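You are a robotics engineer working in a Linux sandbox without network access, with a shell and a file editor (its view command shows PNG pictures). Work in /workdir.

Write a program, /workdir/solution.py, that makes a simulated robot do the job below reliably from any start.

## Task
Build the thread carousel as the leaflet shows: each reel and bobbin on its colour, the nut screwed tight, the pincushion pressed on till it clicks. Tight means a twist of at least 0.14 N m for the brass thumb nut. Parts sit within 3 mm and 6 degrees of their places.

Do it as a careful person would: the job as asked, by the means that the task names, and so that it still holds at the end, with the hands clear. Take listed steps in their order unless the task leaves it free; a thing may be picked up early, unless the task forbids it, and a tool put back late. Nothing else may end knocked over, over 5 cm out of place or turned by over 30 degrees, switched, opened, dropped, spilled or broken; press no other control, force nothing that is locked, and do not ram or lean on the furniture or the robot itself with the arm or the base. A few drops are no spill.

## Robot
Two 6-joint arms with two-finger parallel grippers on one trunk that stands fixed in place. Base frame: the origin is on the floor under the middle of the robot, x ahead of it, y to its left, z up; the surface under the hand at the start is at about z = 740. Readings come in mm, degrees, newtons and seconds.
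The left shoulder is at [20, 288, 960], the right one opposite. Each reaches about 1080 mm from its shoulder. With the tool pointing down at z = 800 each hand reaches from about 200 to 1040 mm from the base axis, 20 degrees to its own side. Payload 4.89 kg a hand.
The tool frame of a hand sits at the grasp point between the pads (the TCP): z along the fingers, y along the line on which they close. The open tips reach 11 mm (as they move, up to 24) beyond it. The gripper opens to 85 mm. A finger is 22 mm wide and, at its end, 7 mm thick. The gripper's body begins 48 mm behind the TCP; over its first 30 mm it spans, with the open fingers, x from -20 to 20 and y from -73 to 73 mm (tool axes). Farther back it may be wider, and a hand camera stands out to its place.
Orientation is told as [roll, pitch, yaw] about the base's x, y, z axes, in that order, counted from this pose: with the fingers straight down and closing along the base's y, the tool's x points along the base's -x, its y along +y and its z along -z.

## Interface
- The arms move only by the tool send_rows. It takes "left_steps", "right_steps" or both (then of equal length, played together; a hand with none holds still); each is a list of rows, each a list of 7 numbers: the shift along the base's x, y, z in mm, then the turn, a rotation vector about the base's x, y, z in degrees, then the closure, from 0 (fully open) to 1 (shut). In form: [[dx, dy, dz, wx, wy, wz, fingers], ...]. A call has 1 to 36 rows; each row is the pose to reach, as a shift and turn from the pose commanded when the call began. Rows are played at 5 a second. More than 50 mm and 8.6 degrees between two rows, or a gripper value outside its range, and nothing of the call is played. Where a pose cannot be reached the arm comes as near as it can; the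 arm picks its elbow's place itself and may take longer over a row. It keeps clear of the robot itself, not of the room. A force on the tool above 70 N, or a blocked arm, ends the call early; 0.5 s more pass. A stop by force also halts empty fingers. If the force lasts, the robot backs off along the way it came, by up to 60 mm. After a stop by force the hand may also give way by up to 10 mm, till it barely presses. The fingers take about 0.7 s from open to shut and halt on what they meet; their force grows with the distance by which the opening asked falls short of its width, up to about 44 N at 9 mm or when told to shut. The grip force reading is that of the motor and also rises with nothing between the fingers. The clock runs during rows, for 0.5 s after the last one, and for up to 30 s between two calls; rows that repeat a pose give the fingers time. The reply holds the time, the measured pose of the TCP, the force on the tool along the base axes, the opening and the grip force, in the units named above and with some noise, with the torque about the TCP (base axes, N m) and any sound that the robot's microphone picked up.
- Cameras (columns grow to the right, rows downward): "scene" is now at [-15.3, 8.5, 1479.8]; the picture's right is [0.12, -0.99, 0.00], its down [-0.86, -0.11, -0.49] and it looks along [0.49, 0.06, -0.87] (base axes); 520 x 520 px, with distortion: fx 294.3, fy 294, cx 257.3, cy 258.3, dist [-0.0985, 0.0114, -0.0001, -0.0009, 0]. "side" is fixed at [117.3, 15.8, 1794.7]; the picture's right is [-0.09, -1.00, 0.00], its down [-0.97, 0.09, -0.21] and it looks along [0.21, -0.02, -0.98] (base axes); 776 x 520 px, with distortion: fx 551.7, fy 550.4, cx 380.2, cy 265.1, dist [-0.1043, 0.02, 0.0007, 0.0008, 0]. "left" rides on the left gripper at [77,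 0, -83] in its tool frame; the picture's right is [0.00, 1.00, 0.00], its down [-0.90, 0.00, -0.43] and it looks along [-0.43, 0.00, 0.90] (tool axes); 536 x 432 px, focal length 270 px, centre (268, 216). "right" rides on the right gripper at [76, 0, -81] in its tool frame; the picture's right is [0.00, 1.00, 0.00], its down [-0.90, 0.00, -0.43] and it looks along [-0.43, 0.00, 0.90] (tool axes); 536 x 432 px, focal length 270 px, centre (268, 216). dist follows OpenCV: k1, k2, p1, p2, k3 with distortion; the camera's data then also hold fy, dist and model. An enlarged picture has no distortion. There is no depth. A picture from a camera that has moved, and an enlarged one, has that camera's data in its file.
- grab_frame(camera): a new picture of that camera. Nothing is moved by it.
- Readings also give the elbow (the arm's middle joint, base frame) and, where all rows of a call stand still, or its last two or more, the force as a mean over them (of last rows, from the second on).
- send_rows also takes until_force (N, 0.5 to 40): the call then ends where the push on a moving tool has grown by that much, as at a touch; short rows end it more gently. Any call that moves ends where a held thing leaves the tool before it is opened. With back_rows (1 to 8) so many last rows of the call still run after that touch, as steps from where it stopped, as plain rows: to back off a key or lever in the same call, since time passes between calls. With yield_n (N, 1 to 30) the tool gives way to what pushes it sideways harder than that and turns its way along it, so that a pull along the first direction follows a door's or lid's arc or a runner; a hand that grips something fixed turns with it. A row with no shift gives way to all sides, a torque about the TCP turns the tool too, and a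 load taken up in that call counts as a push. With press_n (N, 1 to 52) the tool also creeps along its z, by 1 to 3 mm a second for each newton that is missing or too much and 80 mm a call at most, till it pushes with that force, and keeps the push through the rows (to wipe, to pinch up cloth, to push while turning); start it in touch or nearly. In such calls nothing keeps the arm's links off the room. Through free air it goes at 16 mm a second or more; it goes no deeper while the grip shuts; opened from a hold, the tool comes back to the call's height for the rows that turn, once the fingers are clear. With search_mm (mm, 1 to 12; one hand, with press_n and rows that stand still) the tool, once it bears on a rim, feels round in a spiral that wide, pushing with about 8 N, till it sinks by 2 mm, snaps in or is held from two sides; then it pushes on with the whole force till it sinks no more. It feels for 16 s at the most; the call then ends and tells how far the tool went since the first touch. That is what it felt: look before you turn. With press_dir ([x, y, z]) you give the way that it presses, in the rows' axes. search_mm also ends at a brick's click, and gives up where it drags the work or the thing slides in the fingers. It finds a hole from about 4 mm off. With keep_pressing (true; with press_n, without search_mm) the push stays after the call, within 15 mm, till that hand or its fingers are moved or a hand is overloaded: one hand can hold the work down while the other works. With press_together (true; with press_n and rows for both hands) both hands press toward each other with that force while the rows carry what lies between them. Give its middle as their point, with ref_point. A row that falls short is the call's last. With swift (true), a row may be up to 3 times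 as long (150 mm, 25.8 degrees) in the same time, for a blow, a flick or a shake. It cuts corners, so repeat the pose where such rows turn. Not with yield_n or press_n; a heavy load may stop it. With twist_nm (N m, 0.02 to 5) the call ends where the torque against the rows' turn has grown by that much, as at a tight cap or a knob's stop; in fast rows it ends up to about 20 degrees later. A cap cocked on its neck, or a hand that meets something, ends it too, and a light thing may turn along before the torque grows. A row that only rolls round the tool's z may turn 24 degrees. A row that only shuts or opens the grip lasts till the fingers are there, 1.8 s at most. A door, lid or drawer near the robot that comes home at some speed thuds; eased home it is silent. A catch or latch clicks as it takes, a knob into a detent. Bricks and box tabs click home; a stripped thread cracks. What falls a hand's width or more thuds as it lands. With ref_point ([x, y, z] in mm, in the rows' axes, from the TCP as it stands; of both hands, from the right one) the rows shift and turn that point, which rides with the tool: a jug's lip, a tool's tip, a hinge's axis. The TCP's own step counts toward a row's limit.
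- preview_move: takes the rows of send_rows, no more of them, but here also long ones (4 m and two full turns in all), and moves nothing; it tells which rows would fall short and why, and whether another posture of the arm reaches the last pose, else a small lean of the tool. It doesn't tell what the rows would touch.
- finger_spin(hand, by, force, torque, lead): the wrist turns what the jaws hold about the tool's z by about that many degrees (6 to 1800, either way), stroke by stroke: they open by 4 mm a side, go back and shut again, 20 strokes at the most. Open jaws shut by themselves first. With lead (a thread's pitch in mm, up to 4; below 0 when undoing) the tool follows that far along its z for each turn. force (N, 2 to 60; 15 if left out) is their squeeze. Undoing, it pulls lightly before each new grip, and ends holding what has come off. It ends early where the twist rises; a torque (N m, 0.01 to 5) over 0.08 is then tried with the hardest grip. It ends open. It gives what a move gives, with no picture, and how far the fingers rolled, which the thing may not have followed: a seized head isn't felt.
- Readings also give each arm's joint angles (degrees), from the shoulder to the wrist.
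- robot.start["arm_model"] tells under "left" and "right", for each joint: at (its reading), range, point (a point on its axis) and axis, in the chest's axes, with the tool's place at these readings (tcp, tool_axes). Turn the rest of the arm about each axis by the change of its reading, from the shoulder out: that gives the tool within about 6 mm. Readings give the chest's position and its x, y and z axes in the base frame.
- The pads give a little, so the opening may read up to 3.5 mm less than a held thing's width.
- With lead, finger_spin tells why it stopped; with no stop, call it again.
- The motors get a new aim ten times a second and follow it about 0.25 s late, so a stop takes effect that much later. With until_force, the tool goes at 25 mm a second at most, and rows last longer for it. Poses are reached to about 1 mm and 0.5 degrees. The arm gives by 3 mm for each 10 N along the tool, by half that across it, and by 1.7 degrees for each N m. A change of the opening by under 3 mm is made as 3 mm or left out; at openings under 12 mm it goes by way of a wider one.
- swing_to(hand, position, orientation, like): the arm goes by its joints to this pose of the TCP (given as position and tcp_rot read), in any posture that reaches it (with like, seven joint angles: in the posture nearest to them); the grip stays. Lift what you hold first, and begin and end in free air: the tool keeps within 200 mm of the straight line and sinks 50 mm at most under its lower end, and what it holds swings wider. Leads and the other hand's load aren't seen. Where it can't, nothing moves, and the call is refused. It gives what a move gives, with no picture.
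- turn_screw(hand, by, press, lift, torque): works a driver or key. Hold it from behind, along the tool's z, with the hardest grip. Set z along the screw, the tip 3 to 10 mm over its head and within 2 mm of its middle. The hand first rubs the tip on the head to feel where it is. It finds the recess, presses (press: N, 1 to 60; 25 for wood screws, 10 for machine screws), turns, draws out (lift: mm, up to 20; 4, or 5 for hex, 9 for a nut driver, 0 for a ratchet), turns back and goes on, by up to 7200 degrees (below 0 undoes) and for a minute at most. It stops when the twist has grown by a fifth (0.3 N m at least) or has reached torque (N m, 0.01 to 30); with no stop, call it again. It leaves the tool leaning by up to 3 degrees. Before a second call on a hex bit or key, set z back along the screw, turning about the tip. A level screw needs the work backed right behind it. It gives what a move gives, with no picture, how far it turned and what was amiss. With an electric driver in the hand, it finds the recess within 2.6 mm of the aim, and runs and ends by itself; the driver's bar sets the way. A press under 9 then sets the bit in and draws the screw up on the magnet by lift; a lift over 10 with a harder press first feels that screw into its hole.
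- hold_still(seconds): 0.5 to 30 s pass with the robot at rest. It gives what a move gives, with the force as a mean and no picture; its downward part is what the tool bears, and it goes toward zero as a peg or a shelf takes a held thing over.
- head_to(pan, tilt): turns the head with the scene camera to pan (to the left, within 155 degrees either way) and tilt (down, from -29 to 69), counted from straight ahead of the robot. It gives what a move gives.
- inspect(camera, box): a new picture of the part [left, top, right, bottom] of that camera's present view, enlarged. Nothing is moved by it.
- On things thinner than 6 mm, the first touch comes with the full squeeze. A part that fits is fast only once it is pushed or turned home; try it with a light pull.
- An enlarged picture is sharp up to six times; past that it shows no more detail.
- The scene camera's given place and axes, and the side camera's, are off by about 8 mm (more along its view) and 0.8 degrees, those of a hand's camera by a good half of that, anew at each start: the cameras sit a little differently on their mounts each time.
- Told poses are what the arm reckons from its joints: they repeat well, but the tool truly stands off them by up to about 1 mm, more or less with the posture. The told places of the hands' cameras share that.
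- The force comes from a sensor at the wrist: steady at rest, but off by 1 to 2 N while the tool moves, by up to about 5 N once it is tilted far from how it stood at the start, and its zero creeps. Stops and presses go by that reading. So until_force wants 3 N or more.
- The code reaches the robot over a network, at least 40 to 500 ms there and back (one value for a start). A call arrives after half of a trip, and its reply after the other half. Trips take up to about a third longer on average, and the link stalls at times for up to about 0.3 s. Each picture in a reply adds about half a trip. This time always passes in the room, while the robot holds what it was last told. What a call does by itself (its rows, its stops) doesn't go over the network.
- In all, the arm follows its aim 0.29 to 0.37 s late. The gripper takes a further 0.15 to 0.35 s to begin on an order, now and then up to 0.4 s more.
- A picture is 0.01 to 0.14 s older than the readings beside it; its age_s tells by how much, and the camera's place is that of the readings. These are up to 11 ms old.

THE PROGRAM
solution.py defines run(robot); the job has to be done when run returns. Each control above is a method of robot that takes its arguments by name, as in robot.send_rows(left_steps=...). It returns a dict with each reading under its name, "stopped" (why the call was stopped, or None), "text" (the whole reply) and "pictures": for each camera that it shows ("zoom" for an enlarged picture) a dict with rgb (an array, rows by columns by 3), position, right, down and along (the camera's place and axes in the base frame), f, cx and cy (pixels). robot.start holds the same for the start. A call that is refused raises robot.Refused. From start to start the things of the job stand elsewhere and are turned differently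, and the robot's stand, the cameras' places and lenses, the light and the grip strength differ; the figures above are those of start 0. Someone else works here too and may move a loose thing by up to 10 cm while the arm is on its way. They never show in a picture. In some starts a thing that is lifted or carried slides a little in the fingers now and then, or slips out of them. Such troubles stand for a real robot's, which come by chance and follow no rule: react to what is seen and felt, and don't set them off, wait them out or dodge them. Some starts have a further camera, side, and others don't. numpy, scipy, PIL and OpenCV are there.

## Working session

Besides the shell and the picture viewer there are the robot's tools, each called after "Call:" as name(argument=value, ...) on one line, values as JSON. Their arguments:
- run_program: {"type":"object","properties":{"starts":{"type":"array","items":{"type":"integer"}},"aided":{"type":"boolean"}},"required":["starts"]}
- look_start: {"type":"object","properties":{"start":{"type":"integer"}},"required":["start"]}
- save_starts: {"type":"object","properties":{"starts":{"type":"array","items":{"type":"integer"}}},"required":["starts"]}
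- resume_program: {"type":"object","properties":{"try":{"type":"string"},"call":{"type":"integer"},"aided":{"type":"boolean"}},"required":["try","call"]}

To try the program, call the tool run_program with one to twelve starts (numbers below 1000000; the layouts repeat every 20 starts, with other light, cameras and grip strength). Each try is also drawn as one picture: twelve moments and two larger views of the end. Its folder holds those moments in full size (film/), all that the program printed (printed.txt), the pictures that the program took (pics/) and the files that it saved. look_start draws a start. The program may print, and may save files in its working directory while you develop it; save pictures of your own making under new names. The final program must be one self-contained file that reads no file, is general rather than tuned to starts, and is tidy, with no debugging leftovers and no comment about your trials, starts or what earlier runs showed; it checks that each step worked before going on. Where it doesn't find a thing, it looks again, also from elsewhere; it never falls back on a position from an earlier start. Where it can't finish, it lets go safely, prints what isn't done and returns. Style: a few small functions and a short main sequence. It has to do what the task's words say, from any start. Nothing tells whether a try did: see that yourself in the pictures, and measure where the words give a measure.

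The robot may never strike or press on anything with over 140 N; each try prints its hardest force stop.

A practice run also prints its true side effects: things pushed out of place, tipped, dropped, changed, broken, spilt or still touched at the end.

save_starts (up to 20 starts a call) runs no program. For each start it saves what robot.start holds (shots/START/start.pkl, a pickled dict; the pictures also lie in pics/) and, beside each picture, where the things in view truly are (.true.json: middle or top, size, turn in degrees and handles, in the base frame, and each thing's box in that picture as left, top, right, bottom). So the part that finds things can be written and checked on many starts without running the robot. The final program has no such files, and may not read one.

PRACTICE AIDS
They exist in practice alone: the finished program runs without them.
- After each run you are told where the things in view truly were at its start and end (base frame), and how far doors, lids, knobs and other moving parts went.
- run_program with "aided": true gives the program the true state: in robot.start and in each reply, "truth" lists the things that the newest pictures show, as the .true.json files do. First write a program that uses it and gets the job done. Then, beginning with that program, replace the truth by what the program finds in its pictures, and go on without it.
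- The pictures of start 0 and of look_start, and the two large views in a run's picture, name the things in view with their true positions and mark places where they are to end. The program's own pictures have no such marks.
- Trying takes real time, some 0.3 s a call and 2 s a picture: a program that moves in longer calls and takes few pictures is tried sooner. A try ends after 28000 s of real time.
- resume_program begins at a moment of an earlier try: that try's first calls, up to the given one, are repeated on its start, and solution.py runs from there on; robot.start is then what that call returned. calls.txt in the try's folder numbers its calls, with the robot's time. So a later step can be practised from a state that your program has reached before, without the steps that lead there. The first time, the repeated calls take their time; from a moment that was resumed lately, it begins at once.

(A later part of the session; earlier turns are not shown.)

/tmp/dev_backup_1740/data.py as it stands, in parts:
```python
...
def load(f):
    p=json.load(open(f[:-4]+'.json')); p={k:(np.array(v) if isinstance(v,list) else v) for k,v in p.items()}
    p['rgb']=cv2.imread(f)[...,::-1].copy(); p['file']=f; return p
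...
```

Call:
run_program(starts=[64,65,66,67,68,69,70,71,72,73,74,75])

```text
start 64: the program ran to its end; ended at 1242 s after 637 calls; force stops 0; side effects: none; picture: runs/027_start64/film.png
truly, at the start (base frame, mm): carousel foot middle [468.0, 127.0, 826.0], turned -6.0 degrees; white bearing ring middle [327.0, 297.0, 750.0], turned -90.0 degrees; large turntable middle [501.0, 427.0, 763.0], turned -90.0 degrees; long brown spacer middle [573.0, 291.0, 765.0], turned 129.0 degrees; white bearing ring middle [391.0, 275.0, 750.0], turned -160.0 degrees; small turntable middle [345.0, 427.0, 758.0], turned -90.0 degrees; black collar middle [452.0, 289.0, 751.0], turned -145.0 degrees; red cotton reel middle [596.0, -53.0, 759.0], turned -80.0 degrees; red plastic bobbin middle [327.0, -83.0, 751.0], turned -47.0 degrees; orange cotton reel middle [478.0, -24.0, 764.0], turned 46.0 degrees; orange plastic bobbin middle [441.0, -297.0, 746.0], turned -99.0 degrees; yellow cotton reel middle [536.0, -169.0, 764.0], turned -90.0 degrees; yellow plastic bobbin middle [335.0, -37.0, 751.0], turned -90.0 degrees; green cotton reel middle [445.0, -94.0, 764.0], turned 42.0 degrees; green plastic bobbin middle [297.0, -174.0, 751.0], turned 108.0 degrees; blue cotton reel middle [536.0, -103.0, 764.0], turned -90.0 degrees
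truly, at the end (base frame, mm): carousel foot middle [468.0, 127.0, 826.0], turned -10.0 degrees; white bearing ring middle [469.0, 127.0, 763.0], turned -94.0 degrees; large turntable middle [468.0, 127.0, 786.0], turned -94.0 degrees; long brown spacer middle [468.0, 128.0, 816.0], turned 127.0 degrees; white bearing ring middle [468.0, 127.0, 841.0], turned -166.0 degrees; small turntable middle [468.0, 127.0, 859.0], turned -93.0 degrees; black collar middle [468.0, 127.0, 878.0], turned -149.0 degrees; red cotton reel middle [417.0, 130.0, 795.0], turned -44.0 degrees; red plastic bobbin middle [430.0, 129.0, 860.0], turned -49.0 degrees; orange cotton reel middle [440.0, 83.0, 795.0], turned 43.0 degrees; orange plastic bobbin middle [448.0, 95.0, 860.0], turned -42.0 degrees; yellow cotton reel middle [491.0, 80.0, 795.0], turned -53.0 degrees; yellow plastic bobbin middle [486.0, 93.0, 860.0], turned -33.0 degrees; green cotton reel middle [521.0, 123.0, 795.0], turned 108.0 degrees; green plastic bobbin middle [508.0, 126.0, 860.0], turned 145.0 degrees; blue cotton reel middle [497.0, 170.0, 795.0], turned -35.0 degrees
the orange reel: it is no longer where it was
The nut holds a twist of 0.22 N m.
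The carousel is built.

start 65: the program ran to its end; ended at 1361 s after 618 calls; force stops 0; side effects: none; picture: runs/027_start65/film.png
truly, at the start (base frame, mm): carousel foot middle [667.0, 131.0, 826.0], turned -94.0 degrees; white bearing ring middle [551.0, 325.0, 750.0], turned 96.0 degrees; large turntable middle [701.0, 427.0, 763.0], turned -90.0 degrees; long brown spacer middle [775.0, 287.0, 765.0], turned 86.0 degrees; white bearing ring middle [626.0, 303.0, 750.0], turned -116.0 degrees; small turntable middle [556.0, 420.0, 758.0], turned -173.0 degrees; black collar middle [825.0, 365.0, 746.0], turned 41.0 degrees; red cotton reel middle [735.0, -118.0, 764.0], turned 30.0 degrees; red plastic bobbin middle [565.0, -235.0, 751.0], turned -107.0 degrees; orange cotton reel middle [589.0, -41.0, 764.0], turned -100.0 degrees; orange plastic bobbin middle [544.0, -169.0, 751.0], turned 20.0 degrees; yellow cotton reel middle [736.0, -169.0, 764.0], turned -90.0 degrees; yellow plastic bobbin middle [605.0, -90.0, 751.0], turned 171.0 degrees; green cotton reel middle [731.0, -33.0, 764.0], turned -93.0 degrees; green plastic bobbin middle [545.0, -96.0, 751.0], turned 62.0 degrees; blue cotton reel middle [829.0, -170.0, 759.0], turned -71.0 degrees
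truly, at the end (base frame, mm): carousel foot middle [666.0, 131.0, 826.0], turned -95.0 degrees; white bearing ring middle [666.0, 131.0, 763.0], turned 86.0 degrees; large turntable middle [666.0, 132.0, 786.0], turned -90.0 degrees; long brown spacer middle [666.0, 131.0, 816.0], turned 89.0 degrees; white bearing ring middle [666.0, 132.0, 841.0], turned -119.0 degrees; small turntable middle [666.0, 132.0, 859.0], turned -174.0 degrees; black collar middle [667.0, 131.0, 878.0], turned 41.0 degrees; red cotton reel middle [615.0, 131.0, 795.0], turned 21.0 degrees; red plastic bobbin middle [662.0, 171.0, 860.0], turned -139.0 degrees; orange cotton reel middle [640.0, 86.0, 795.0], turned -120.0 degrees; orange plastic bobbin middle [631.0, 147.0, 860.0], turned -20.0 degrees; yellow cotton reel middle [693.0, 87.0, 795.0], turned -50.0 degrees; yellow plastic bobbin middle [635.0, 109.0, 860.0], turned -170.0 degrees; green cotton reel middle [718.0, 132.0, 795.0], turned -34.0 degrees; green plastic bobbin middle [670.0, 93.0, 860.0], turned 122.0 degrees; blue cotton reel middle [692.0, 177.0, 795.0], turned -41.0 degrees
The nut holds a twist of 0.21 N m.
The carousel is built.

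start 66: the program ran to its end; ended at 1452 s after 618 calls; force stops 0; side effects: none; picture: runs/027_start66/film.png
truly, at the start (base frame, mm): carousel foot middle [666.0, 139.0, 826.0], turned 7.0 degrees; white bearing ring middle [527.0, 297.0, 750.0], turned -90.0 degrees; large turntable middle [701.0, 427.0, 763.0], turned -90.0 degrees; long brown spacer middle [833.0, 267.0, 760.0], turned -92.0 degrees; white bearing ring middle [599.0, 297.0, 750.0], turned -90.0 degrees; small turntable middle [545.0, 427.0, 758.0], turned -90.0 degrees; black collar middle [846.0, 361.0, 746.0], turned -2.0 degrees; red cotton reel middle [736.0, -37.0, 764.0], turned -90.0 degrees; red plastic bobbin middle [500.0, -299.0, 746.0], turned 30.0 degrees; orange cotton reel middle [566.0, -73.0, 764.0], turned 78.0 degrees; orange plastic bobbin middle [751.0, -245.0, 751.0], turned 69.0 degrees; yellow cotton reel middle [697.0, -237.0, 764.0], turned 167.0 degrees; yellow plastic bobbin middle [498.0, -225.0, 751.0], turned 152.0 degrees; green cotton reel middle [500.0, -140.0, 764.0], turned 105.0 degrees; green plastic bobbin middle [624.0, -103.0, 751.0], turned 136.0 degrees; blue cotton reel middle [725.0, -110.0, 764.0], turned 158.0 degrees
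truly, at the end (base frame, mm): carousel foot middle [666.0, 138.0, 826.0], turned 5.0 degrees; white bearing ring middle [666.0, 138.0, 763.0], turned -111.0 degrees; large turntable middle [666.0, 138.0, 786.0], turned -131.0 degrees; long brown spacer middle [666.0, 138.0, 816.0], turned -91.0 degrees; white bearing ring middle [666.0, 138.0, 841.0], turned -92.0 degrees; small turntable middle [666.0, 138.0, 859.0], turned -91.0 degrees; black collar middle [666.0, 138.0, 878.0], turned -3.0 degrees; red cotton reel middle [627.0, 172.0, 795.0], turned -91.0 degrees; red plastic bobbin middle [627.0, 139.0, 860.0], turned 28.0 degrees; orange cotton reel middle [617.0, 121.0, 795.0], turned 136.0 degrees; orange plastic bobbin middle [646.0, 104.0, 860.0], turned 58.0 degrees; yellow cotton reel middle [656.0, 87.0, 795.0], turned 86.0 degrees; yellow plastic bobbin middle [685.0, 104.0, 860.0], turned 150.0 degrees; green cotton reel middle [706.0, 104.0, 795.0], turned 152.0 degrees; green plastic bobbin middle [705.0, 137.0, 860.0], turned 173.0 degrees; blue cotton reel middle [715.0, 155.0, 795.0], turned 96.0 degrees
The nut holds a twist of 0.21 N m.
The carousel is built.

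start 67: the program ran to its end; ended at 1244 s after 638 calls; force stops 0; side effects: none; picture: runs/027_start67/film.png
truly, at the start (base frame, mm): carousel foot middle [518.0, 139.0, 826.0], turned -88.0 degrees; white bearing ring middle [366.0, 347.0, 750.0], turned -47.0 degrees; large turntable middle [546.0, 429.0, 763.0], turned -93.0 degrees; long brown spacer middle [616.0, 275.0, 765.0], turned 25.0 degrees; white bearing ring middle [683.0, 417.0, 745.0], turned -26.0 degrees; small turntable middle [390.0, 435.0, 758.0], turned -93.0 degrees; black collar middle [447.0, 320.0, 751.0], turned -49.0 degrees; red cotton reel middle [657.0, -70.0, 759.0], turned 98.0 degrees; red plastic bobbin middle [467.0, -23.0, 751.0], turned -14.0 degrees; orange cotton reel middle [522.0, -37.0, 764.0], turned -90.0 degrees; orange plastic bobbin middle [425.0, -32.0, 751.0], turned 74.0 degrees; yellow cotton reel middle [575.0, -194.0, 764.0], turned -139.0 degrees; yellow plastic bobbin middle [373.0, -198.0, 751.0], turned -93.0 degrees; green cotton reel middle [526.0, -121.0, 764.0], turned 73.0 degrees; green plastic bobbin middle [455.0, -70.0, 751.0], turned 103.0 degrees; blue cotton reel middle [587.0, -68.0, 764.0], turned 0.0 degrees
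truly, at the end (base frame, mm): carousel foot middle [519.0, 140.0, 826.0], turned -90.0 degrees; white bearing ring middle [519.0, 140.0, 841.0], turned -46.0 degrees; large turntable middle [518.0, 140.0, 786.0], turned -94.0 degrees; long brown spacer middle [519.0, 140.0, 816.0], turned 29.0 degrees; white bearing ring middle [519.0, 140.0, 763.0], turned -27.0 degrees; small turntable middle [519.0, 140.0, 859.0], turned -93.0 degrees; black collar middle [519.0, 140.0, 878.0], turned -50.0 degrees; red cotton reel middle [467.0, 142.0, 795.0], turned 77.0 degrees; red plastic bobbin middle [480.0, 142.0, 860.0], turned -34.0 degrees; orange cotton reel middle [490.0, 96.0, 795.0], turned -111.0 degrees; orange plastic bobbin middle [498.0, 108.0, 860.0], turned 94.0 degrees; yellow cotton reel middle [542.0, 93.0, 795.0], turned -89.0 degrees; yellow plastic bobbin middle [536.0, 106.0, 860.0], turned -34.0 degrees; green cotton reel middle [571.0, 136.0, 795.0], turned 131.0 degrees; green plastic bobbin middle [557.0, 138.0, 860.0], turned 160.0 degrees; blue cotton reel middle [547.0, 184.0, 795.0], turned 58.0 degrees
the yellow reel: it is no longer where it was
The nut holds a twist of 0.22 N m.
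The carousel is built.

start 68: the program ran to its end; ended at 1257 s after 620 calls; force stops 0; side effects: none; picture: runs/027_start68/film.png
truly, at the start (base frame, mm): carousel foot middle [446.0, -11.0, 826.0], turned -85.0 degrees; white bearing ring middle [353.0, 192.0, 750.0], turned -99.0 degrees; large turntable middle [501.0, 277.0, 763.0], turned -90.0 degrees; long brown spacer middle [511.0, 123.0, 765.0], turned 19.0 degrees; white bearing ring middle [422.0, 167.0, 750.0], turned 99.0 degrees; small turntable middle [345.0, 277.0, 758.0], turned -90.0 degrees; black collar middle [610.0, 182.0, 746.0], turned -157.0 degrees; red cotton reel middle [531.0, -266.0, 764.0], turned 168.0 degrees; red plastic bobbin middle [374.0, -213.0, 751.0], turned -29.0 degrees; orange cotton reel middle [382.0, -352.0, 764.0], turned 168.0 degrees; orange plastic bobbin middle [333.0, -428.0, 746.0], turned -49.0 degrees; yellow cotton reel middle [536.0, -319.0, 764.0], turned -90.0 degrees; yellow plastic bobbin middle [383.0, -441.0, 746.0], turned 4.0 degrees; green cotton reel middle [460.0, -210.0, 764.0], turned 17.0 degrees; green plastic bobbin middle [448.0, -445.0, 746.0], turned -165.0 degrees; blue cotton reel middle [624.0, -265.0, 759.0], turned 38.0 degrees
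truly, at the end (base frame, mm): carousel foot middle [446.0, -10.0, 826.0], turned -87.0 degrees; white bearing ring middle [446.0, -10.0, 841.0], turned -101.0 degrees; large turntable middle [446.0, -11.0, 786.0], turned -132.0 degrees; long brown spacer middle [447.0, -10.0, 816.0], turned 13.0 degrees; white bearing ring middle [446.0, -11.0, 763.0], turned 97.0 degrees; small turntable middle [446.0, -10.0, 859.0], turned -92.0 degrees; black collar middle [446.0, -10.0, 878.0], turned -159.0 degrees; red cotton reel middle [408.0, 24.0, 795.0], turned -164.0 degrees; red plastic bobbin middle [408.0, -9.0, 860.0], turned -31.0 degrees; orange cotton reel middle [397.0, -27.0, 795.0], turned -134.0 degrees; orange plastic bobbin middle [426.0, -43.0, 860.0], turned -61.0 degrees; yellow cotton reel middle [435.0, -61.0, 795.0], turned -32.0 degrees; yellow plastic bobbin middle [465.0, -45.0, 860.0], turned 72.0 degrees; green cotton reel middle [484.0, -45.0, 795.0], turned 74.0 degrees; green plastic bobbin middle [486.0, -11.0, 860.0], turned -108.0 degrees; blue cotton reel middle [495.0, 7.0, 795.0], turned 17.0 degrees
The nut holds a twist of 0.21 N m.
The carousel is built.

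start 69: the program ran to its end; ended at 1455 s after 632 calls; force stops 0; side effects: none; picture: runs/027_start69/film.png
truly, at the start (base frame, mm): carousel foot middle [395.0, 124.0, 826.0], turned -174.0 degrees; white bearing ring middle [277.0, 328.0, 750.0], turned -153.0 degrees; large turntable middle [464.0, 431.0, 763.0], turned -86.0 degrees; long brown spacer middle [519.0, 282.0, 765.0], turned 169.0 degrees; white bearing ring middle [370.0, 295.0, 750.0], turned -86.0 degrees; small turntable middle [308.0, 422.0, 758.0], turned -86.0 degrees; black collar middle [427.0, 304.0, 751.0], turned 78.0 degrees; red cotton reel middle [572.0, -176.0, 759.0], turned 32.0 degrees; red plastic bobbin middle [246.0, -102.0, 751.0], turned -99.0 degrees; orange cotton reel middle [377.0, -297.0, 759.0], turned -142.0 degrees; orange plastic bobbin middle [258.0, -297.0, 746.0], turned 17.0 degrees; yellow cotton reel middle [473.0, -199.0, 764.0], turned 9.0 degrees; yellow plastic bobbin middle [313.0, -194.0, 751.0], turned 110.0 degrees; green cotton reel middle [293.0, -65.0, 764.0], turned 66.0 degrees; green plastic bobbin middle [503.0, -25.0, 751.0], turned -170.0 degrees; blue cotton reel middle [552.0, -54.0, 759.0], turned -152.0 degrees
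truly, at the end (base frame, mm): carousel foot middle [394.0, 123.0, 826.0], turned -176.0 degrees; white bearing ring middle [395.0, 123.0, 841.0], turned -154.0 degrees; large turntable middle [395.0, 123.0, 786.0], turned -88.0 degrees; long brown spacer middle [395.0, 123.0, 816.0], turned 163.0 degrees; white bearing ring middle [395.0, 123.0, 763.0], turned -88.0 degrees; small turntable middle [395.0, 123.0, 859.0], turned -86.0 degrees; black collar middle [395.0, 123.0, 878.0], turned 76.0 degrees; red cotton reel middle [343.0, 121.0, 795.0], turned -10.0 degrees; red plastic bobbin middle [357.0, 121.0, 860.0], turned -99.0 degrees; orange cotton reel middle [370.0, 78.0, 795.0], turned -141.0 degrees; orange plastic bobbin middle [378.0, 88.0, 860.0], turned -43.0 degrees; yellow cotton reel middle [421.0, 79.0, 795.0], turned 58.0 degrees; yellow plastic bobbin middle [416.0, 90.0, 860.0], turned 148.0 degrees; green cotton reel middle [448.0, 125.0, 795.0], turned 124.0 degrees; green plastic bobbin middle [434.0, 126.0, 860.0], turned -132.0 degrees; blue cotton reel middle [419.0, 169.0, 795.0], turned 146.0 degrees
the orange reel: it is no longer where it was
The nut holds a twist of 0.21 N m.
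The carousel is built.

start 70: the program ran to its end; ended at 1541 s after 638 calls; force stops 0; side effects: none; picture: runs/027_start70/film.png
truly, at the start (base frame, mm): carousel foot middle [775.0, 126.0, 826.0], turned -107.0 degrees; white bearing ring middle [594.0, 318.0, 750.0], turned -13.0 degrees; large turntable middle [801.0, 427.0, 763.0], turned -90.0 degrees; long brown spacer middle [813.0, 294.0, 765.0], turned -42.0 degrees; white bearing ring middle [699.0, 297.0, 750.0], turned -90.0 degrees; small turntable middle [633.0, 439.0, 758.0], turned -2.0 degrees; black collar middle [743.0, 304.0, 751.0], turned -104.0 degrees; red cotton reel middle [824.0, -89.0, 764.0], turned -156.0 degrees; red plastic bobbin middle [607.0, -208.0, 751.0], turned -17.0 degrees; orange cotton reel middle [772.0, -37.0, 764.0], turned -90.0 degrees; orange plastic bobbin middle [674.0, -290.0, 746.0], turned 157.0 degrees; yellow cotton reel middle [836.0, -169.0, 764.0], turned -90.0 degrees; yellow plastic bobbin middle [667.0, -104.0, 751.0], turned 84.0 degrees; green cotton reel middle [672.0, -149.0, 764.0], turned -176.0 degrees; green plastic bobbin middle [726.0, -83.0, 751.0], turned -19.0 degrees; blue cotton reel middle [916.0, -56.0, 759.0], turned -133.0 degrees
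truly, at the end (base frame, mm): carousel foot middle [775.0, 126.0, 826.0], turned -108.0 degrees; white bearing ring middle [775.0, 126.0, 841.0], turned -15.0 degrees; large turntable middle [775.0, 126.0, 786.0], turned -91.0 degrees; long brown spacer middle [775.0, 127.0, 816.0], turned -47.0 degrees; white bearing ring middle [775.0, 126.0, 763.0], turned -91.0 degrees; small turntable middle [775.0, 126.0, 859.0], turned -2.0 degrees; black collar middle [775.0, 126.0, 878.0], turned -105.0 degrees; red cotton reel middle [723.0, 127.0, 795.0], turned -156.0 degrees; red plastic bobbin middle [774.0, 87.0, 860.0], turned -147.0 degrees; orange cotton reel middle [748.0, 82.0, 795.0], turned -111.0 degrees; orange plastic bobbin middle [809.0, 105.0, 860.0], turned -163.0 degrees; yellow cotton reel middle [801.0, 81.0, 795.0], turned -150.0 degrees; yellow plastic bobbin middle [811.0, 145.0, 860.0], turned 142.0 degrees; green cotton reel middle [827.0, 125.0, 795.0], turned -167.0 degrees; green plastic bobbin middle [777.0, 165.0, 860.0], turned -110.0 degrees; blue cotton reel middle [801.0, 170.0, 795.0], turned 177.0 degrees
The nut holds a twist of 0.21 N m.
The carousel is built.

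start 71: the program ran to its end; ended at 1280 s after 618 calls; force stops 0; side effects: none; picture: runs/027_start71/film.png
truly, at the start (base frame, mm): carousel foot middle [512.0, -20.0, 826.0], turned -117.0 degrees; white bearing ring middle [374.0, 180.0, 750.0], turned 95.0 degrees; large turntable middle [551.0, 277.0, 763.0], turned -90.0 degrees; long brown spacer middle [611.0, 177.0, 765.0], turned 142.0 degrees; white bearing ring middle [485.0, 124.0, 750.0], turned 59.0 degrees; small turntable middle [395.0, 277.0, 758.0], turned -90.0 degrees; black collar middle [549.0, 119.0, 751.0], turned 175.0 degrees; red cotton reel middle [670.0, -265.0, 759.0], turned 89.0 degrees; red plastic bobbin middle [385.0, -202.0, 751.0], turned -114.0 degrees; orange cotton reel middle [504.0, -175.0, 764.0], turned 145.0 degrees; orange plastic bobbin middle [410.0, -272.0, 751.0], turned -8.0 degrees; yellow cotton reel middle [595.0, -348.0, 764.0], turned 108.0 degrees; yellow plastic bobbin middle [348.0, -310.0, 751.0], turned 110.0 degrees; green cotton reel middle [582.0, -173.0, 764.0], turned -143.0 degrees; green plastic bobbin middle [347.0, -446.0, 746.0], turned 31.0 degrees; blue cotton reel middle [603.0, -288.0, 764.0], turned -91.0 degrees
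truly, at the end (base frame, mm): carousel foot middle [512.0, -20.0, 826.0], turned -118.0 degrees; white bearing ring middle [511.0, -20.0, 763.0], turned 125.0 degrees; large turntable middle [512.0, -20.0, 786.0], turned -50.0 degrees; long brown spacer middle [512.0, -19.0, 816.0], turned 140.0 degrees; white bearing ring middle [512.0, -20.0, 841.0], turned 60.0 degrees; small turntable middle [512.0, -20.0, 859.0], turned -87.0 degrees; black collar middle [511.0, -20.0, 878.0], turned 174.0 degrees; red cotton reel middle [472.0, -54.0, 795.0], turned 88.0 degrees; red plastic bobbin middle [474.0, -22.0, 860.0], turned -111.0 degrees; orange cotton reel middle [521.0, -71.0, 795.0], turned -155.0 degrees; orange plastic bobbin middle [495.0, -54.0, 860.0], turned 55.0 degrees; yellow cotton reel middle [561.0, -38.0, 795.0], turned 167.0 degrees; yellow plastic bobbin middle [533.0, -53.0, 860.0], turned 101.0 degrees; green cotton reel middle [552.0, 14.0, 795.0], turned -84.0 degrees; green plastic bobbin middle [552.0, -18.0, 860.0], turned 81.0 degrees; blue cotton reel middle [503.0, 31.0, 795.0], turned -33.0 degrees
The nut holds a twist of 0.25 N m.
The carousel is built.

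start 72: the program ran to its end; ended at 1358 s after 659 calls; force stops 0; side effects: none; picture: runs/027_start72/film.png
truly, at the start (base frame, mm): carousel foot middle [449.0, 121.0, 826.0], turned -101.0 degrees; white bearing ring middle [327.0, 297.0, 750.0], turned -90.0 degrees; large turntable middle [501.0, 427.0, 763.0], turned -90.0 degrees; long brown spacer middle [632.0, 305.0, 760.0], turned 104.0 degrees; white bearing ring middle [469.0, 290.0, 750.0], turned 173.0 degrees; small turntable middle [337.0, 445.0, 758.0], turned 147.0 degrees; black collar middle [578.0, 324.0, 751.0], turned 0.0 degrees; red cotton reel middle [556.0, -64.0, 764.0], turned -43.0 degrees; red plastic bobbin middle [319.0, -271.0, 746.0], turned -31.0 degrees; orange cotton reel middle [461.0, -90.0, 764.0], turned 34.0 degrees; orange plastic bobbin middle [358.0, -148.0, 751.0], turned -27.0 degrees; yellow cotton reel middle [519.0, -210.0, 764.0], turned -95.0 degrees; yellow plastic bobbin middle [301.0, -20.0, 751.0], turned -89.0 degrees; green cotton reel middle [408.0, -156.0, 764.0], turned 34.0 degrees; green plastic bobbin middle [385.0, -54.0, 751.0], turned 60.0 degrees; blue cotton reel middle [618.0, -161.0, 759.0], turned -50.0 degrees
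truly, at the end (base frame, mm): carousel foot middle [448.0, 121.0, 826.0], turned -103.0 degrees; white bearing ring middle [449.0, 121.0, 763.0], turned -92.0 degrees; large turntable middle [448.0, 121.0, 786.0], turned -92.0 degrees; long brown spacer middle [448.0, 121.0, 816.0], turned 104.0 degrees; white bearing ring middle [449.0, 121.0, 841.0], turned 172.0 degrees; small turntable middle [448.0, 122.0, 859.0], turned 146.0 degrees; black collar middle [449.0, 121.0, 878.0], turned -2.0 degrees; red cotton reel middle [397.0, 123.0, 795.0], turned -5.0 degrees; red plastic bobbin middle [470.0, 155.0, 860.0], turned -33.0 degrees; orange cotton reel middle [421.0, 77.0, 795.0], turned 92.0 degrees; orange plastic bobbin middle [431.0, 157.0, 860.0], turned 31.0 degrees; yellow cotton reel middle [473.0, 76.0, 795.0], turned -17.0 degrees; yellow plastic bobbin middle [410.0, 125.0, 860.0], turned 160.0 degrees; green cotton reel middle [501.0, 120.0, 795.0], turned -77.0 degrees; green plastic bobbin middle [427.0, 90.0, 860.0], turned 69.0 degrees; blue cotton reel middle [476.0, 165.0, 795.0], turned -1.0 degrees
tightening the nut: a move was refused: the controller broke the call off; the robot may have moved
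tightening the nut: it does not go all the way down
tightening the nut: it does not go all the way down
tightening the nut: it does not go all the way down
The nut holds a twist of 0.21 N m.
The carousel is built.

start 73: the program ran to its end; ended at 1336 s after 643 calls; force stops 0; side effects: none; picture: runs/027_start73/film.png
truly, at the start (base frame, mm): carousel foot middle [566.0, 125.0, 826.0], turned -76.0 degrees; white bearing ring middle [432.0, 324.0, 750.0], turned 66.0 degrees; large turntable middle [601.0, 427.0, 763.0], turned -90.0 degrees; long brown spacer middle [674.0, 287.0, 765.0], turned -146.0 degrees; white bearing ring middle [499.0, 297.0, 750.0], turned -90.0 degrees; small turntable middle [440.0, 461.0, 758.0], turned 175.0 degrees; black collar middle [595.0, 326.0, 751.0], turned -36.0 degrees; red cotton reel middle [636.0, -37.0, 764.0], turned -90.0 degrees; red plastic bobbin middle [409.0, -293.0, 746.0], turned 89.0 degrees; orange cotton reel middle [551.0, -20.0, 764.0], turned 80.0 degrees; orange plastic bobbin middle [492.0, -56.0, 751.0], turned -179.0 degrees; yellow cotton reel middle [631.0, -191.0, 764.0], turned 153.0 degrees; yellow plastic bobbin middle [450.0, -150.0, 751.0], turned -94.0 degrees; green cotton reel middle [414.0, -34.0, 764.0], turned -158.0 degrees; green plastic bobbin middle [486.0, -232.0, 751.0], turned -33.0 degrees; blue cotton reel middle [728.0, -182.0, 759.0], turned -17.0 degrees
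truly, at the end (base frame, mm): carousel foot middle [566.0, 126.0, 826.0], turned -77.0 degrees; white bearing ring middle [566.0, 127.0, 763.0], turned 66.0 degrees; large turntable middle [566.0, 126.0, 786.0], turned -120.0 degrees; long brown spacer middle [565.0, 126.0, 816.0], turned -150.0 degrees; white bearing ring middle [565.0, 127.0, 841.0], turned -89.0 degrees; small turntable middle [566.0, 126.0, 859.0], turned 177.0 degrees; black collar middle [566.0, 126.0, 878.0], turned -37.0 degrees; red cotton reel middle [521.0, 153.0, 795.0], turned -79.0 degrees; red plastic bobbin middle [568.0, 166.0, 860.0], turned 142.0 degrees; orange cotton reel middle [521.0, 101.0, 795.0], turned 141.0 degrees; orange plastic bobbin middle [534.0, 147.0, 860.0], turned 134.0 degrees; yellow cotton reel middle [565.0, 75.0, 795.0], turned -147.0 degrees; yellow plastic bobbin middle [532.0, 108.0, 860.0], turned -145.0 degrees; green cotton reel middle [611.0, 100.0, 795.0], turned 92.0 degrees; green plastic bobbin middle [564.0, 87.0, 860.0], turned -2.0 degrees; blue cotton reel middle [611.0, 153.0, 795.0], turned 33.0 degrees
the yellow bobbin: it is no longer where it was
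The nut holds a twist of 0.23 N m.
The carousel is built.

start 74: the program ran to its end; ended at 1319 s after 627 calls; force stops 0; side effects: none; picture: runs/027_start74/film.png
truly, at the start (base frame, mm): carousel foot middle [564.0, 137.0, 826.0], turned -106.0 degrees; white bearing ring middle [427.0, 297.0, 750.0], turned -90.0 degrees; large turntable middle [601.0, 427.0, 763.0], turned -90.0 degrees; long brown spacer middle [722.0, 361.0, 760.0], turned -134.0 degrees; white bearing ring middle [659.0, 312.0, 750.0], turned -105.0 degrees; small turntable middle [450.0, 391.0, 758.0], turned -1.0 degrees; black collar middle [564.0, 267.0, 751.0], turned 145.0 degrees; red cotton reel middle [717.0, -101.0, 759.0], turned 163.0 degrees; red plastic bobbin middle [535.0, -292.0, 746.0], turned 17.0 degrees; orange cotton reel middle [455.0, -80.0, 764.0], turned -30.0 degrees; orange plastic bobbin middle [657.0, -232.0, 751.0], turned 47.0 degrees; yellow cotton reel middle [636.0, -169.0, 764.0], turned -90.0 degrees; yellow plastic bobbin middle [417.0, -31.0, 751.0], turned 139.0 degrees; green cotton reel middle [544.0, -60.0, 764.0], turned -135.0 degrees; green plastic bobbin middle [460.0, -32.0, 751.0], turned -163.0 degrees; blue cotton reel middle [654.0, -68.0, 764.0], turned 144.0 degrees
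truly, at the end (base frame, mm): carousel foot middle [621.0, 108.0, 826.0], turned -108.0 degrees; white bearing ring middle [621.0, 108.0, 841.0], turned -92.0 degrees; large turntable middle [621.0, 108.0, 786.0], turned -94.0 degrees; white bearing ring middle [621.0, 108.0, 763.0], turned -107.0 degrees; small turntable middle [622.0, 108.0, 859.0], turned 0.0 degrees; black collar middle [621.0, 108.0, 878.0], turned 143.0 degrees; red cotton reel middle [570.0, 112.0, 795.0], turned -158.0 degrees; red plastic bobbin middle [622.0, 68.0, 860.0], turned -33.0 degrees; orange cotton reel middle [592.0, 65.0, 795.0], turned 29.0 degrees; orange plastic bobbin middle [656.0, 89.0, 860.0], turned 75.0 degrees; yellow cotton reel middle [643.0, 62.0, 795.0], turned -32.0 degrees; yellow plastic bobbin middle [655.0, 128.0, 860.0], turned -151.0 degrees; green cotton reel middle [673.0, 104.0, 795.0], turned 110.0 degrees; green plastic bobbin middle [621.0, 148.0, 860.0], turned -105.0 degrees; blue cotton reel middle [650.0, 151.0, 795.0], turned -178.0 degrees; blue plastic bobbin middle [587.0, 127.0, 860.0], turned 57.0 degrees
The nut holds a twist of 0.25 N m.
The carousel is built.

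start 75: the program ran to its end; ended at 1471 s after 629 calls; force stops 0; side effects: none; picture: runs/027_start75/film.png
truly, at the start (base frame, mm): carousel foot middle [410.0, 98.0, 826.0], turned -98.0 degrees; white bearing ring middle [277.0, 247.0, 750.0], turned -90.0 degrees; large turntable middle [451.0, 377.0, 763.0], turned -90.0 degrees; long brown spacer middle [524.0, 260.0, 765.0], turned 44.0 degrees; white bearing ring middle [402.0, 272.0, 750.0], turned 136.0 degrees; small turntable middle [295.0, 377.0, 758.0], turned -90.0 degrees; black collar middle [495.0, 216.0, 751.0], turned -169.0 degrees; red cotton reel middle [475.0, -156.0, 764.0], turned -64.0 degrees; red plastic bobbin middle [277.0, -104.0, 751.0], turned -24.0 degrees; orange cotton reel middle [341.0, -206.0, 764.0], turned -135.0 degrees; orange plastic bobbin middle [501.0, -266.0, 751.0], turned -63.0 degrees; yellow cotton reel middle [486.0, -219.0, 764.0], turned -90.0 degrees; yellow plastic bobbin middle [391.0, -346.0, 746.0], turned -69.0 degrees; green cotton reel middle [422.0, -153.0, 764.0], turned -90.0 degrees; green plastic bobbin middle [381.0, -136.0, 751.0], turned -117.0 degrees; blue cotton reel middle [560.0, -132.0, 759.0], turned 158.0 degrees
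truly, at the end (base frame, mm): carousel foot middle [410.0, 97.0, 826.0], turned -98.0 degrees; white bearing ring middle [410.0, 97.0, 841.0], turned -87.0 degrees; large turntable middle [410.0, 97.0, 786.0], turned -90.0 degrees; long brown spacer middle [410.0, 97.0, 816.0], turned 45.0 degrees; white bearing ring middle [410.0, 97.0, 763.0], turned 136.0 degrees; small turntable middle [410.0, 97.0, 859.0], turned -88.0 degrees; black collar middle [410.0, 98.0, 878.0], turned -169.0 degrees; red cotton reel middle [359.0, 97.0, 795.0], turned -24.0 degrees; red plastic bobbin middle [372.0, 95.0, 860.0], turned -22.0 degrees; orange cotton reel middle [385.0, 52.0, 795.0], turned -133.0 degrees; orange plastic bobbin middle [392.0, 62.0, 860.0], turned -131.0 degrees; yellow cotton reel middle [437.0, 52.0, 795.0], turned -30.0 degrees; yellow plastic bobbin middle [431.0, 63.0, 860.0], turned -9.0 degrees; green cotton reel middle [462.0, 98.0, 795.0], turned -32.0 degrees; green plastic bobbin middle [450.0, 98.0, 860.0], turned -57.0 degrees; blue cotton reel middle [435.0, 142.0, 795.0], turned -157.0 degrees
the orange reel: it is no longer where it was
The nut holds a twist of 0.21 N m.
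The carousel is built.
```

```bash
cd /workdir; grep -n -B6 -A70 -m1 finger_spin runs/027_start72/calls.txt | cut -c1-160; ls runs/027_start72/pics | tail -50 | grep png | tr '\n' ' '; grep -c finger_spin runs/02[467]_start*/calls.txt | awk -F: '{print $2}' | sort | uniq -c; grep -l "broke the call" runs/*/printed.txt runs/*/log.txt
```

```text
555-555 1071.4 s grab_frame
556-556 1076.7 s send_rows
557-557 1078.0 s send_rows
558-558 1078.2 s inspect
559-559 1080.3 s send_rows
560-560 1082.7 s send_rows
561:561 1149.2 s finger_spin
562-562 1154.3 s send_rows
563-563 1156.1 s send_rows
564-564 1156.2 s inspect
565-565 1158.2 s send_rows
566-566 1160.7 s send_rows
567-567 1175.6 s finger_spin
568-568 1178.2 s send_rows
569-569 1179.4 s send_rows
570-570 1179.6 s inspect
571-571 1181.6 s send_rows
572-572 1184.0 s send_rows
573-573 1185.4 s send_rows
574-574 1186.9 s send_rows
575-575 1187.1 s grab_frame
576-576 1189.1 s send_rows
577-577 1190.3 s send_rows
578-578 1190.5 s inspect
579-579 1192.5 s send_rows
580-580 1194.9 s send_rows
581-581 1207.1 s finger_spin
582-582 1209.3 s send_rows
583-583 1210.5 s send_rows
584-584 1210.7 s inspect
585-585 1212.7 s send_rows
586-586 1215.1 s send_rows
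587-587 1216.5 s send_rows
588-588 1218.0 s send_rows
589-589 1218.2 s grab_frame
590-590 1220.2 s send_rows
591-591 1221.4 s send_rows
592-592 1221.6 s inspect
593-593 1223.6 s send_rows
594-594 1226.0 s send_rows
595-595 1239.2 s finger_spin
596-596 1241.4 s send_rows
597-597 1242.6 s send_rows
598-598 1242.8 s inspect
599-599 1244.8 s send_rows
600-600 1247.2 s send_rows
601-601 1248.6 s send_rows
602-602 1250.2 s send_rows
603-603 1250.3 s grab_frame
604-604 1252.3 s send_rows
605-605 1253.5 s send_rows
606-606 1253.7 s inspect
607-607 1255.7 s send_rows
608-608 1258.1 s send_rows
609-609 1271.0 s finger_spin
610-610 1273.2 s send_rows
611-611 1274.4 s send_rows
612-612 1274.6 s inspect
613-613 1277.0 s send_rows
614-614 1279.4 s send_rows
615-615 1281.0 s send_rows
616-616 1282.7 s send_rows
617-617 1284.3 s send_rows
618-618 1285.9 s send_rows
619-619 1287.1 s send_rows
620-620 1288.5 s send_rows
621-621 1293.6 s send_rows
622-622 1296.4 s send_rows
623-623 1296.5 s inspect
624-624 1299.4 s send_rows
625-625 1304.4 s send_rows
626-626 1306.6 s send_rows
627-627 1306.8 s inspect
628-628 1308.8 s send_rows
629-629 1311.6 s send_rows
630-630 1313.0 s send_rows
631-631 1314.6 s send_rows
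589_zoom.png 594_zoom.png 602_zoom.png 605_zoom.png 612_left.png 615_zoom.png 622_zoom.png 628_zoom.png 633_left.png 636_zoom.png 643_zoom.png 648_left.png 651_zoom.png 657_zoom.png 662_left.png 665_zoom.png 672_zoom.png 683_zoom.png 687_zoom.png 693_zoom.png 695_zoom.png 697_zoom.png 700_zoom.png 708_zoom.png 712_zoom.png      35 3
      1 5
runs/027_start72/printed.txt
```

View /workdir/runs/027_start72/film.png

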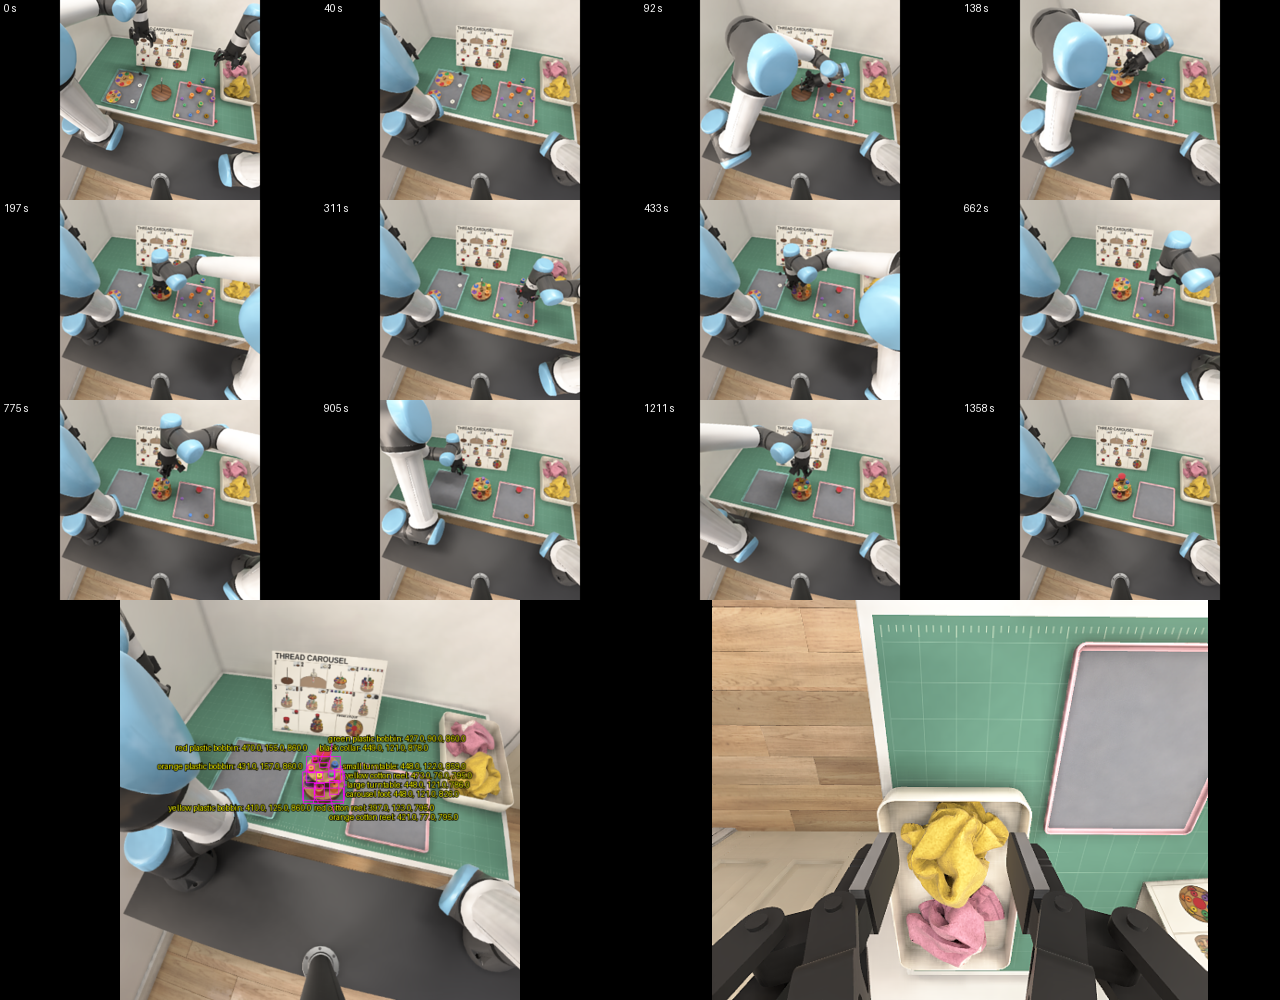

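View /workdir/runs/027_start74/film.png

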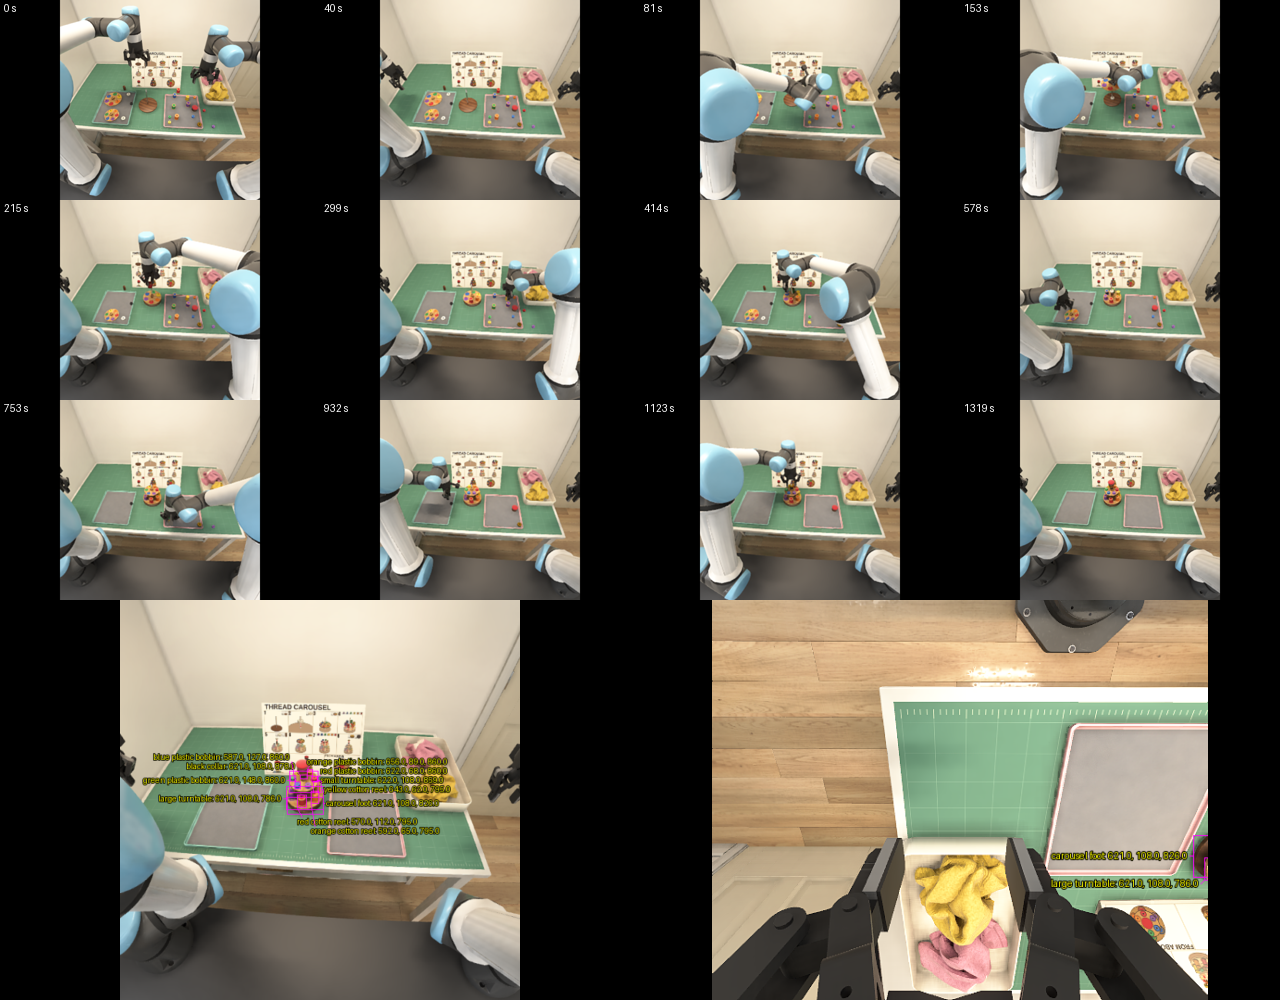

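```bash
cd /workdir; sed -n 540,562p runs/027_start72/calls.txt; echo; grep -n -B3 -A3 finger_spin runs/026_start52/calls.txt | cut -c1-100; awk '$1>1075 && $1<1290' runs/026_start52/log.txt | grep -E "TEXT|fit|STEP|twist" | cut -c1-250; cat runs/027_start72/pics/665_zoom.json; python3 - <<'E'
import cv2,numpy as np,json,glob
d='/workdir/runs/027_start72/pics/'
ims=[]
for n in (594,602,605,615,622,628,636,643,651,657,665,672):
    im=cv2.imread(d+f'{n}_zoom.png'); j=json.load(open(d+f'{n}_zoom.json'))
    im=cv2.resize(im,(320,258)); cv2.putText(im,f"{n} z{j['position'][2]:.1f}",(4,16),0,.55,(255,255,255),2); ims.append(im)
cv2.imwrite('/tmp/nut72.png',np.vstack([np.hstack(ims[i:i+4]) for i in (0,4,8)]))
E
```

```text
540 979.4 s send_rows
541 982.2 s send_rows
542 983.9 s send_rows
543 985.5 s send_rows
544 987.0 s send_rows
545 988.6 s send_rows
546 990.0 s send_rows
547 990.1 s inspect
548 994.2 s send_rows
549 997.8 s send_rows
550 998.0 s inspect
551 1000.0 s send_rows
552 1002.4 s send_rows
553 1069.3 s send_rows
554 1071.3 s send_rows
555 1071.4 s grab_frame
556 1076.7 s send_rows
557 1078.0 s send_rows
558 1078.2 s inspect
559 1080.3 s send_rows
560 1082.7 s send_rows
561 1149.2 s finger_spin
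562 1154.3 s send_rows

571-571 1092.0 s inspect
572-572 1094.2 s send_rows
573-573 1096.7 s send_rows
574:574 1163.0 s finger_spin
575-575 1168.1 s send_rows
576-576 1170.0 s send_rows
577-577 1170.2 s inspect
578-578 1172.3 s send_rows
579-579 1174.8 s send_rows
580:580 1242.2 s finger_spin
581-581 1247.3 s send_rows
582-582 1249.2 s send_rows
583-583 1250.5 s send_rows
584-584 1250.7 s inspect
585-585 1252.9 s send_rows
586-586 1255.4 s send_rows
587:587 1270.2 s finger_spin
588-588 1273.0 s send_rows
589-589 1274.3 s send_rows
590-590 1274.5 s inspect
1083.7    fit [450.53 121.21 906.8 ] [ 1.05 -0.09 -0.2 ] 0.47
1083.7 STEP tightening the nut
1091.8    fit [450.53 121.68 906.35] [ 1.06  0.38 -0.65] 0.51
1163.0 TEXT 574 finger_spin ['fingers rolled: 1050.0', 'strokes: 7']
1170.0    fit [450.78 121.56 902.53] [-0.82 -0.5  -0.18] 0.5
1242.2 TEXT 580 finger_spin ['fingers rolled: 1050.0', 'strokes: 7']
1250.5    fit [451.02 121.45 898.4 ] [-0.    0.01 -0.6 ] 0.53
1270.2 TEXT 587 finger_spin ['fingers rolled: 38.0', 'strokes: 2', 'stopped: the twist at the wrist rose to the torque asked for']
1274.3    fit [450.3  122.05 899.26] [-0.96  0.72  0.26] 0.52
1284.0    twist 3.5 0.17 [450.3 122.  910.4] [-0.6  0.3  3.2] 28.7 29.5
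1285.7    twist 3.5 0.15 [450.3 122.  910.4] [-0.7  0.3  3.7] 28.9 29.5
1287.4    twist 3.5 0.21 [450.3 122.  910.4] [-0.7  0.6  3.1] 28.8 29.5
{"position": [377.8, 146.4, 1030.5], "right": [0.3416, 0.9399, 0.0018], "down": [0.8491, -0.3094, 0.4281], "along": [0.4029, -0.1446, -0.9037], "f": 1123.4, "cx": 278.4, "cy": 112.2, "age_s": 0.043}
```

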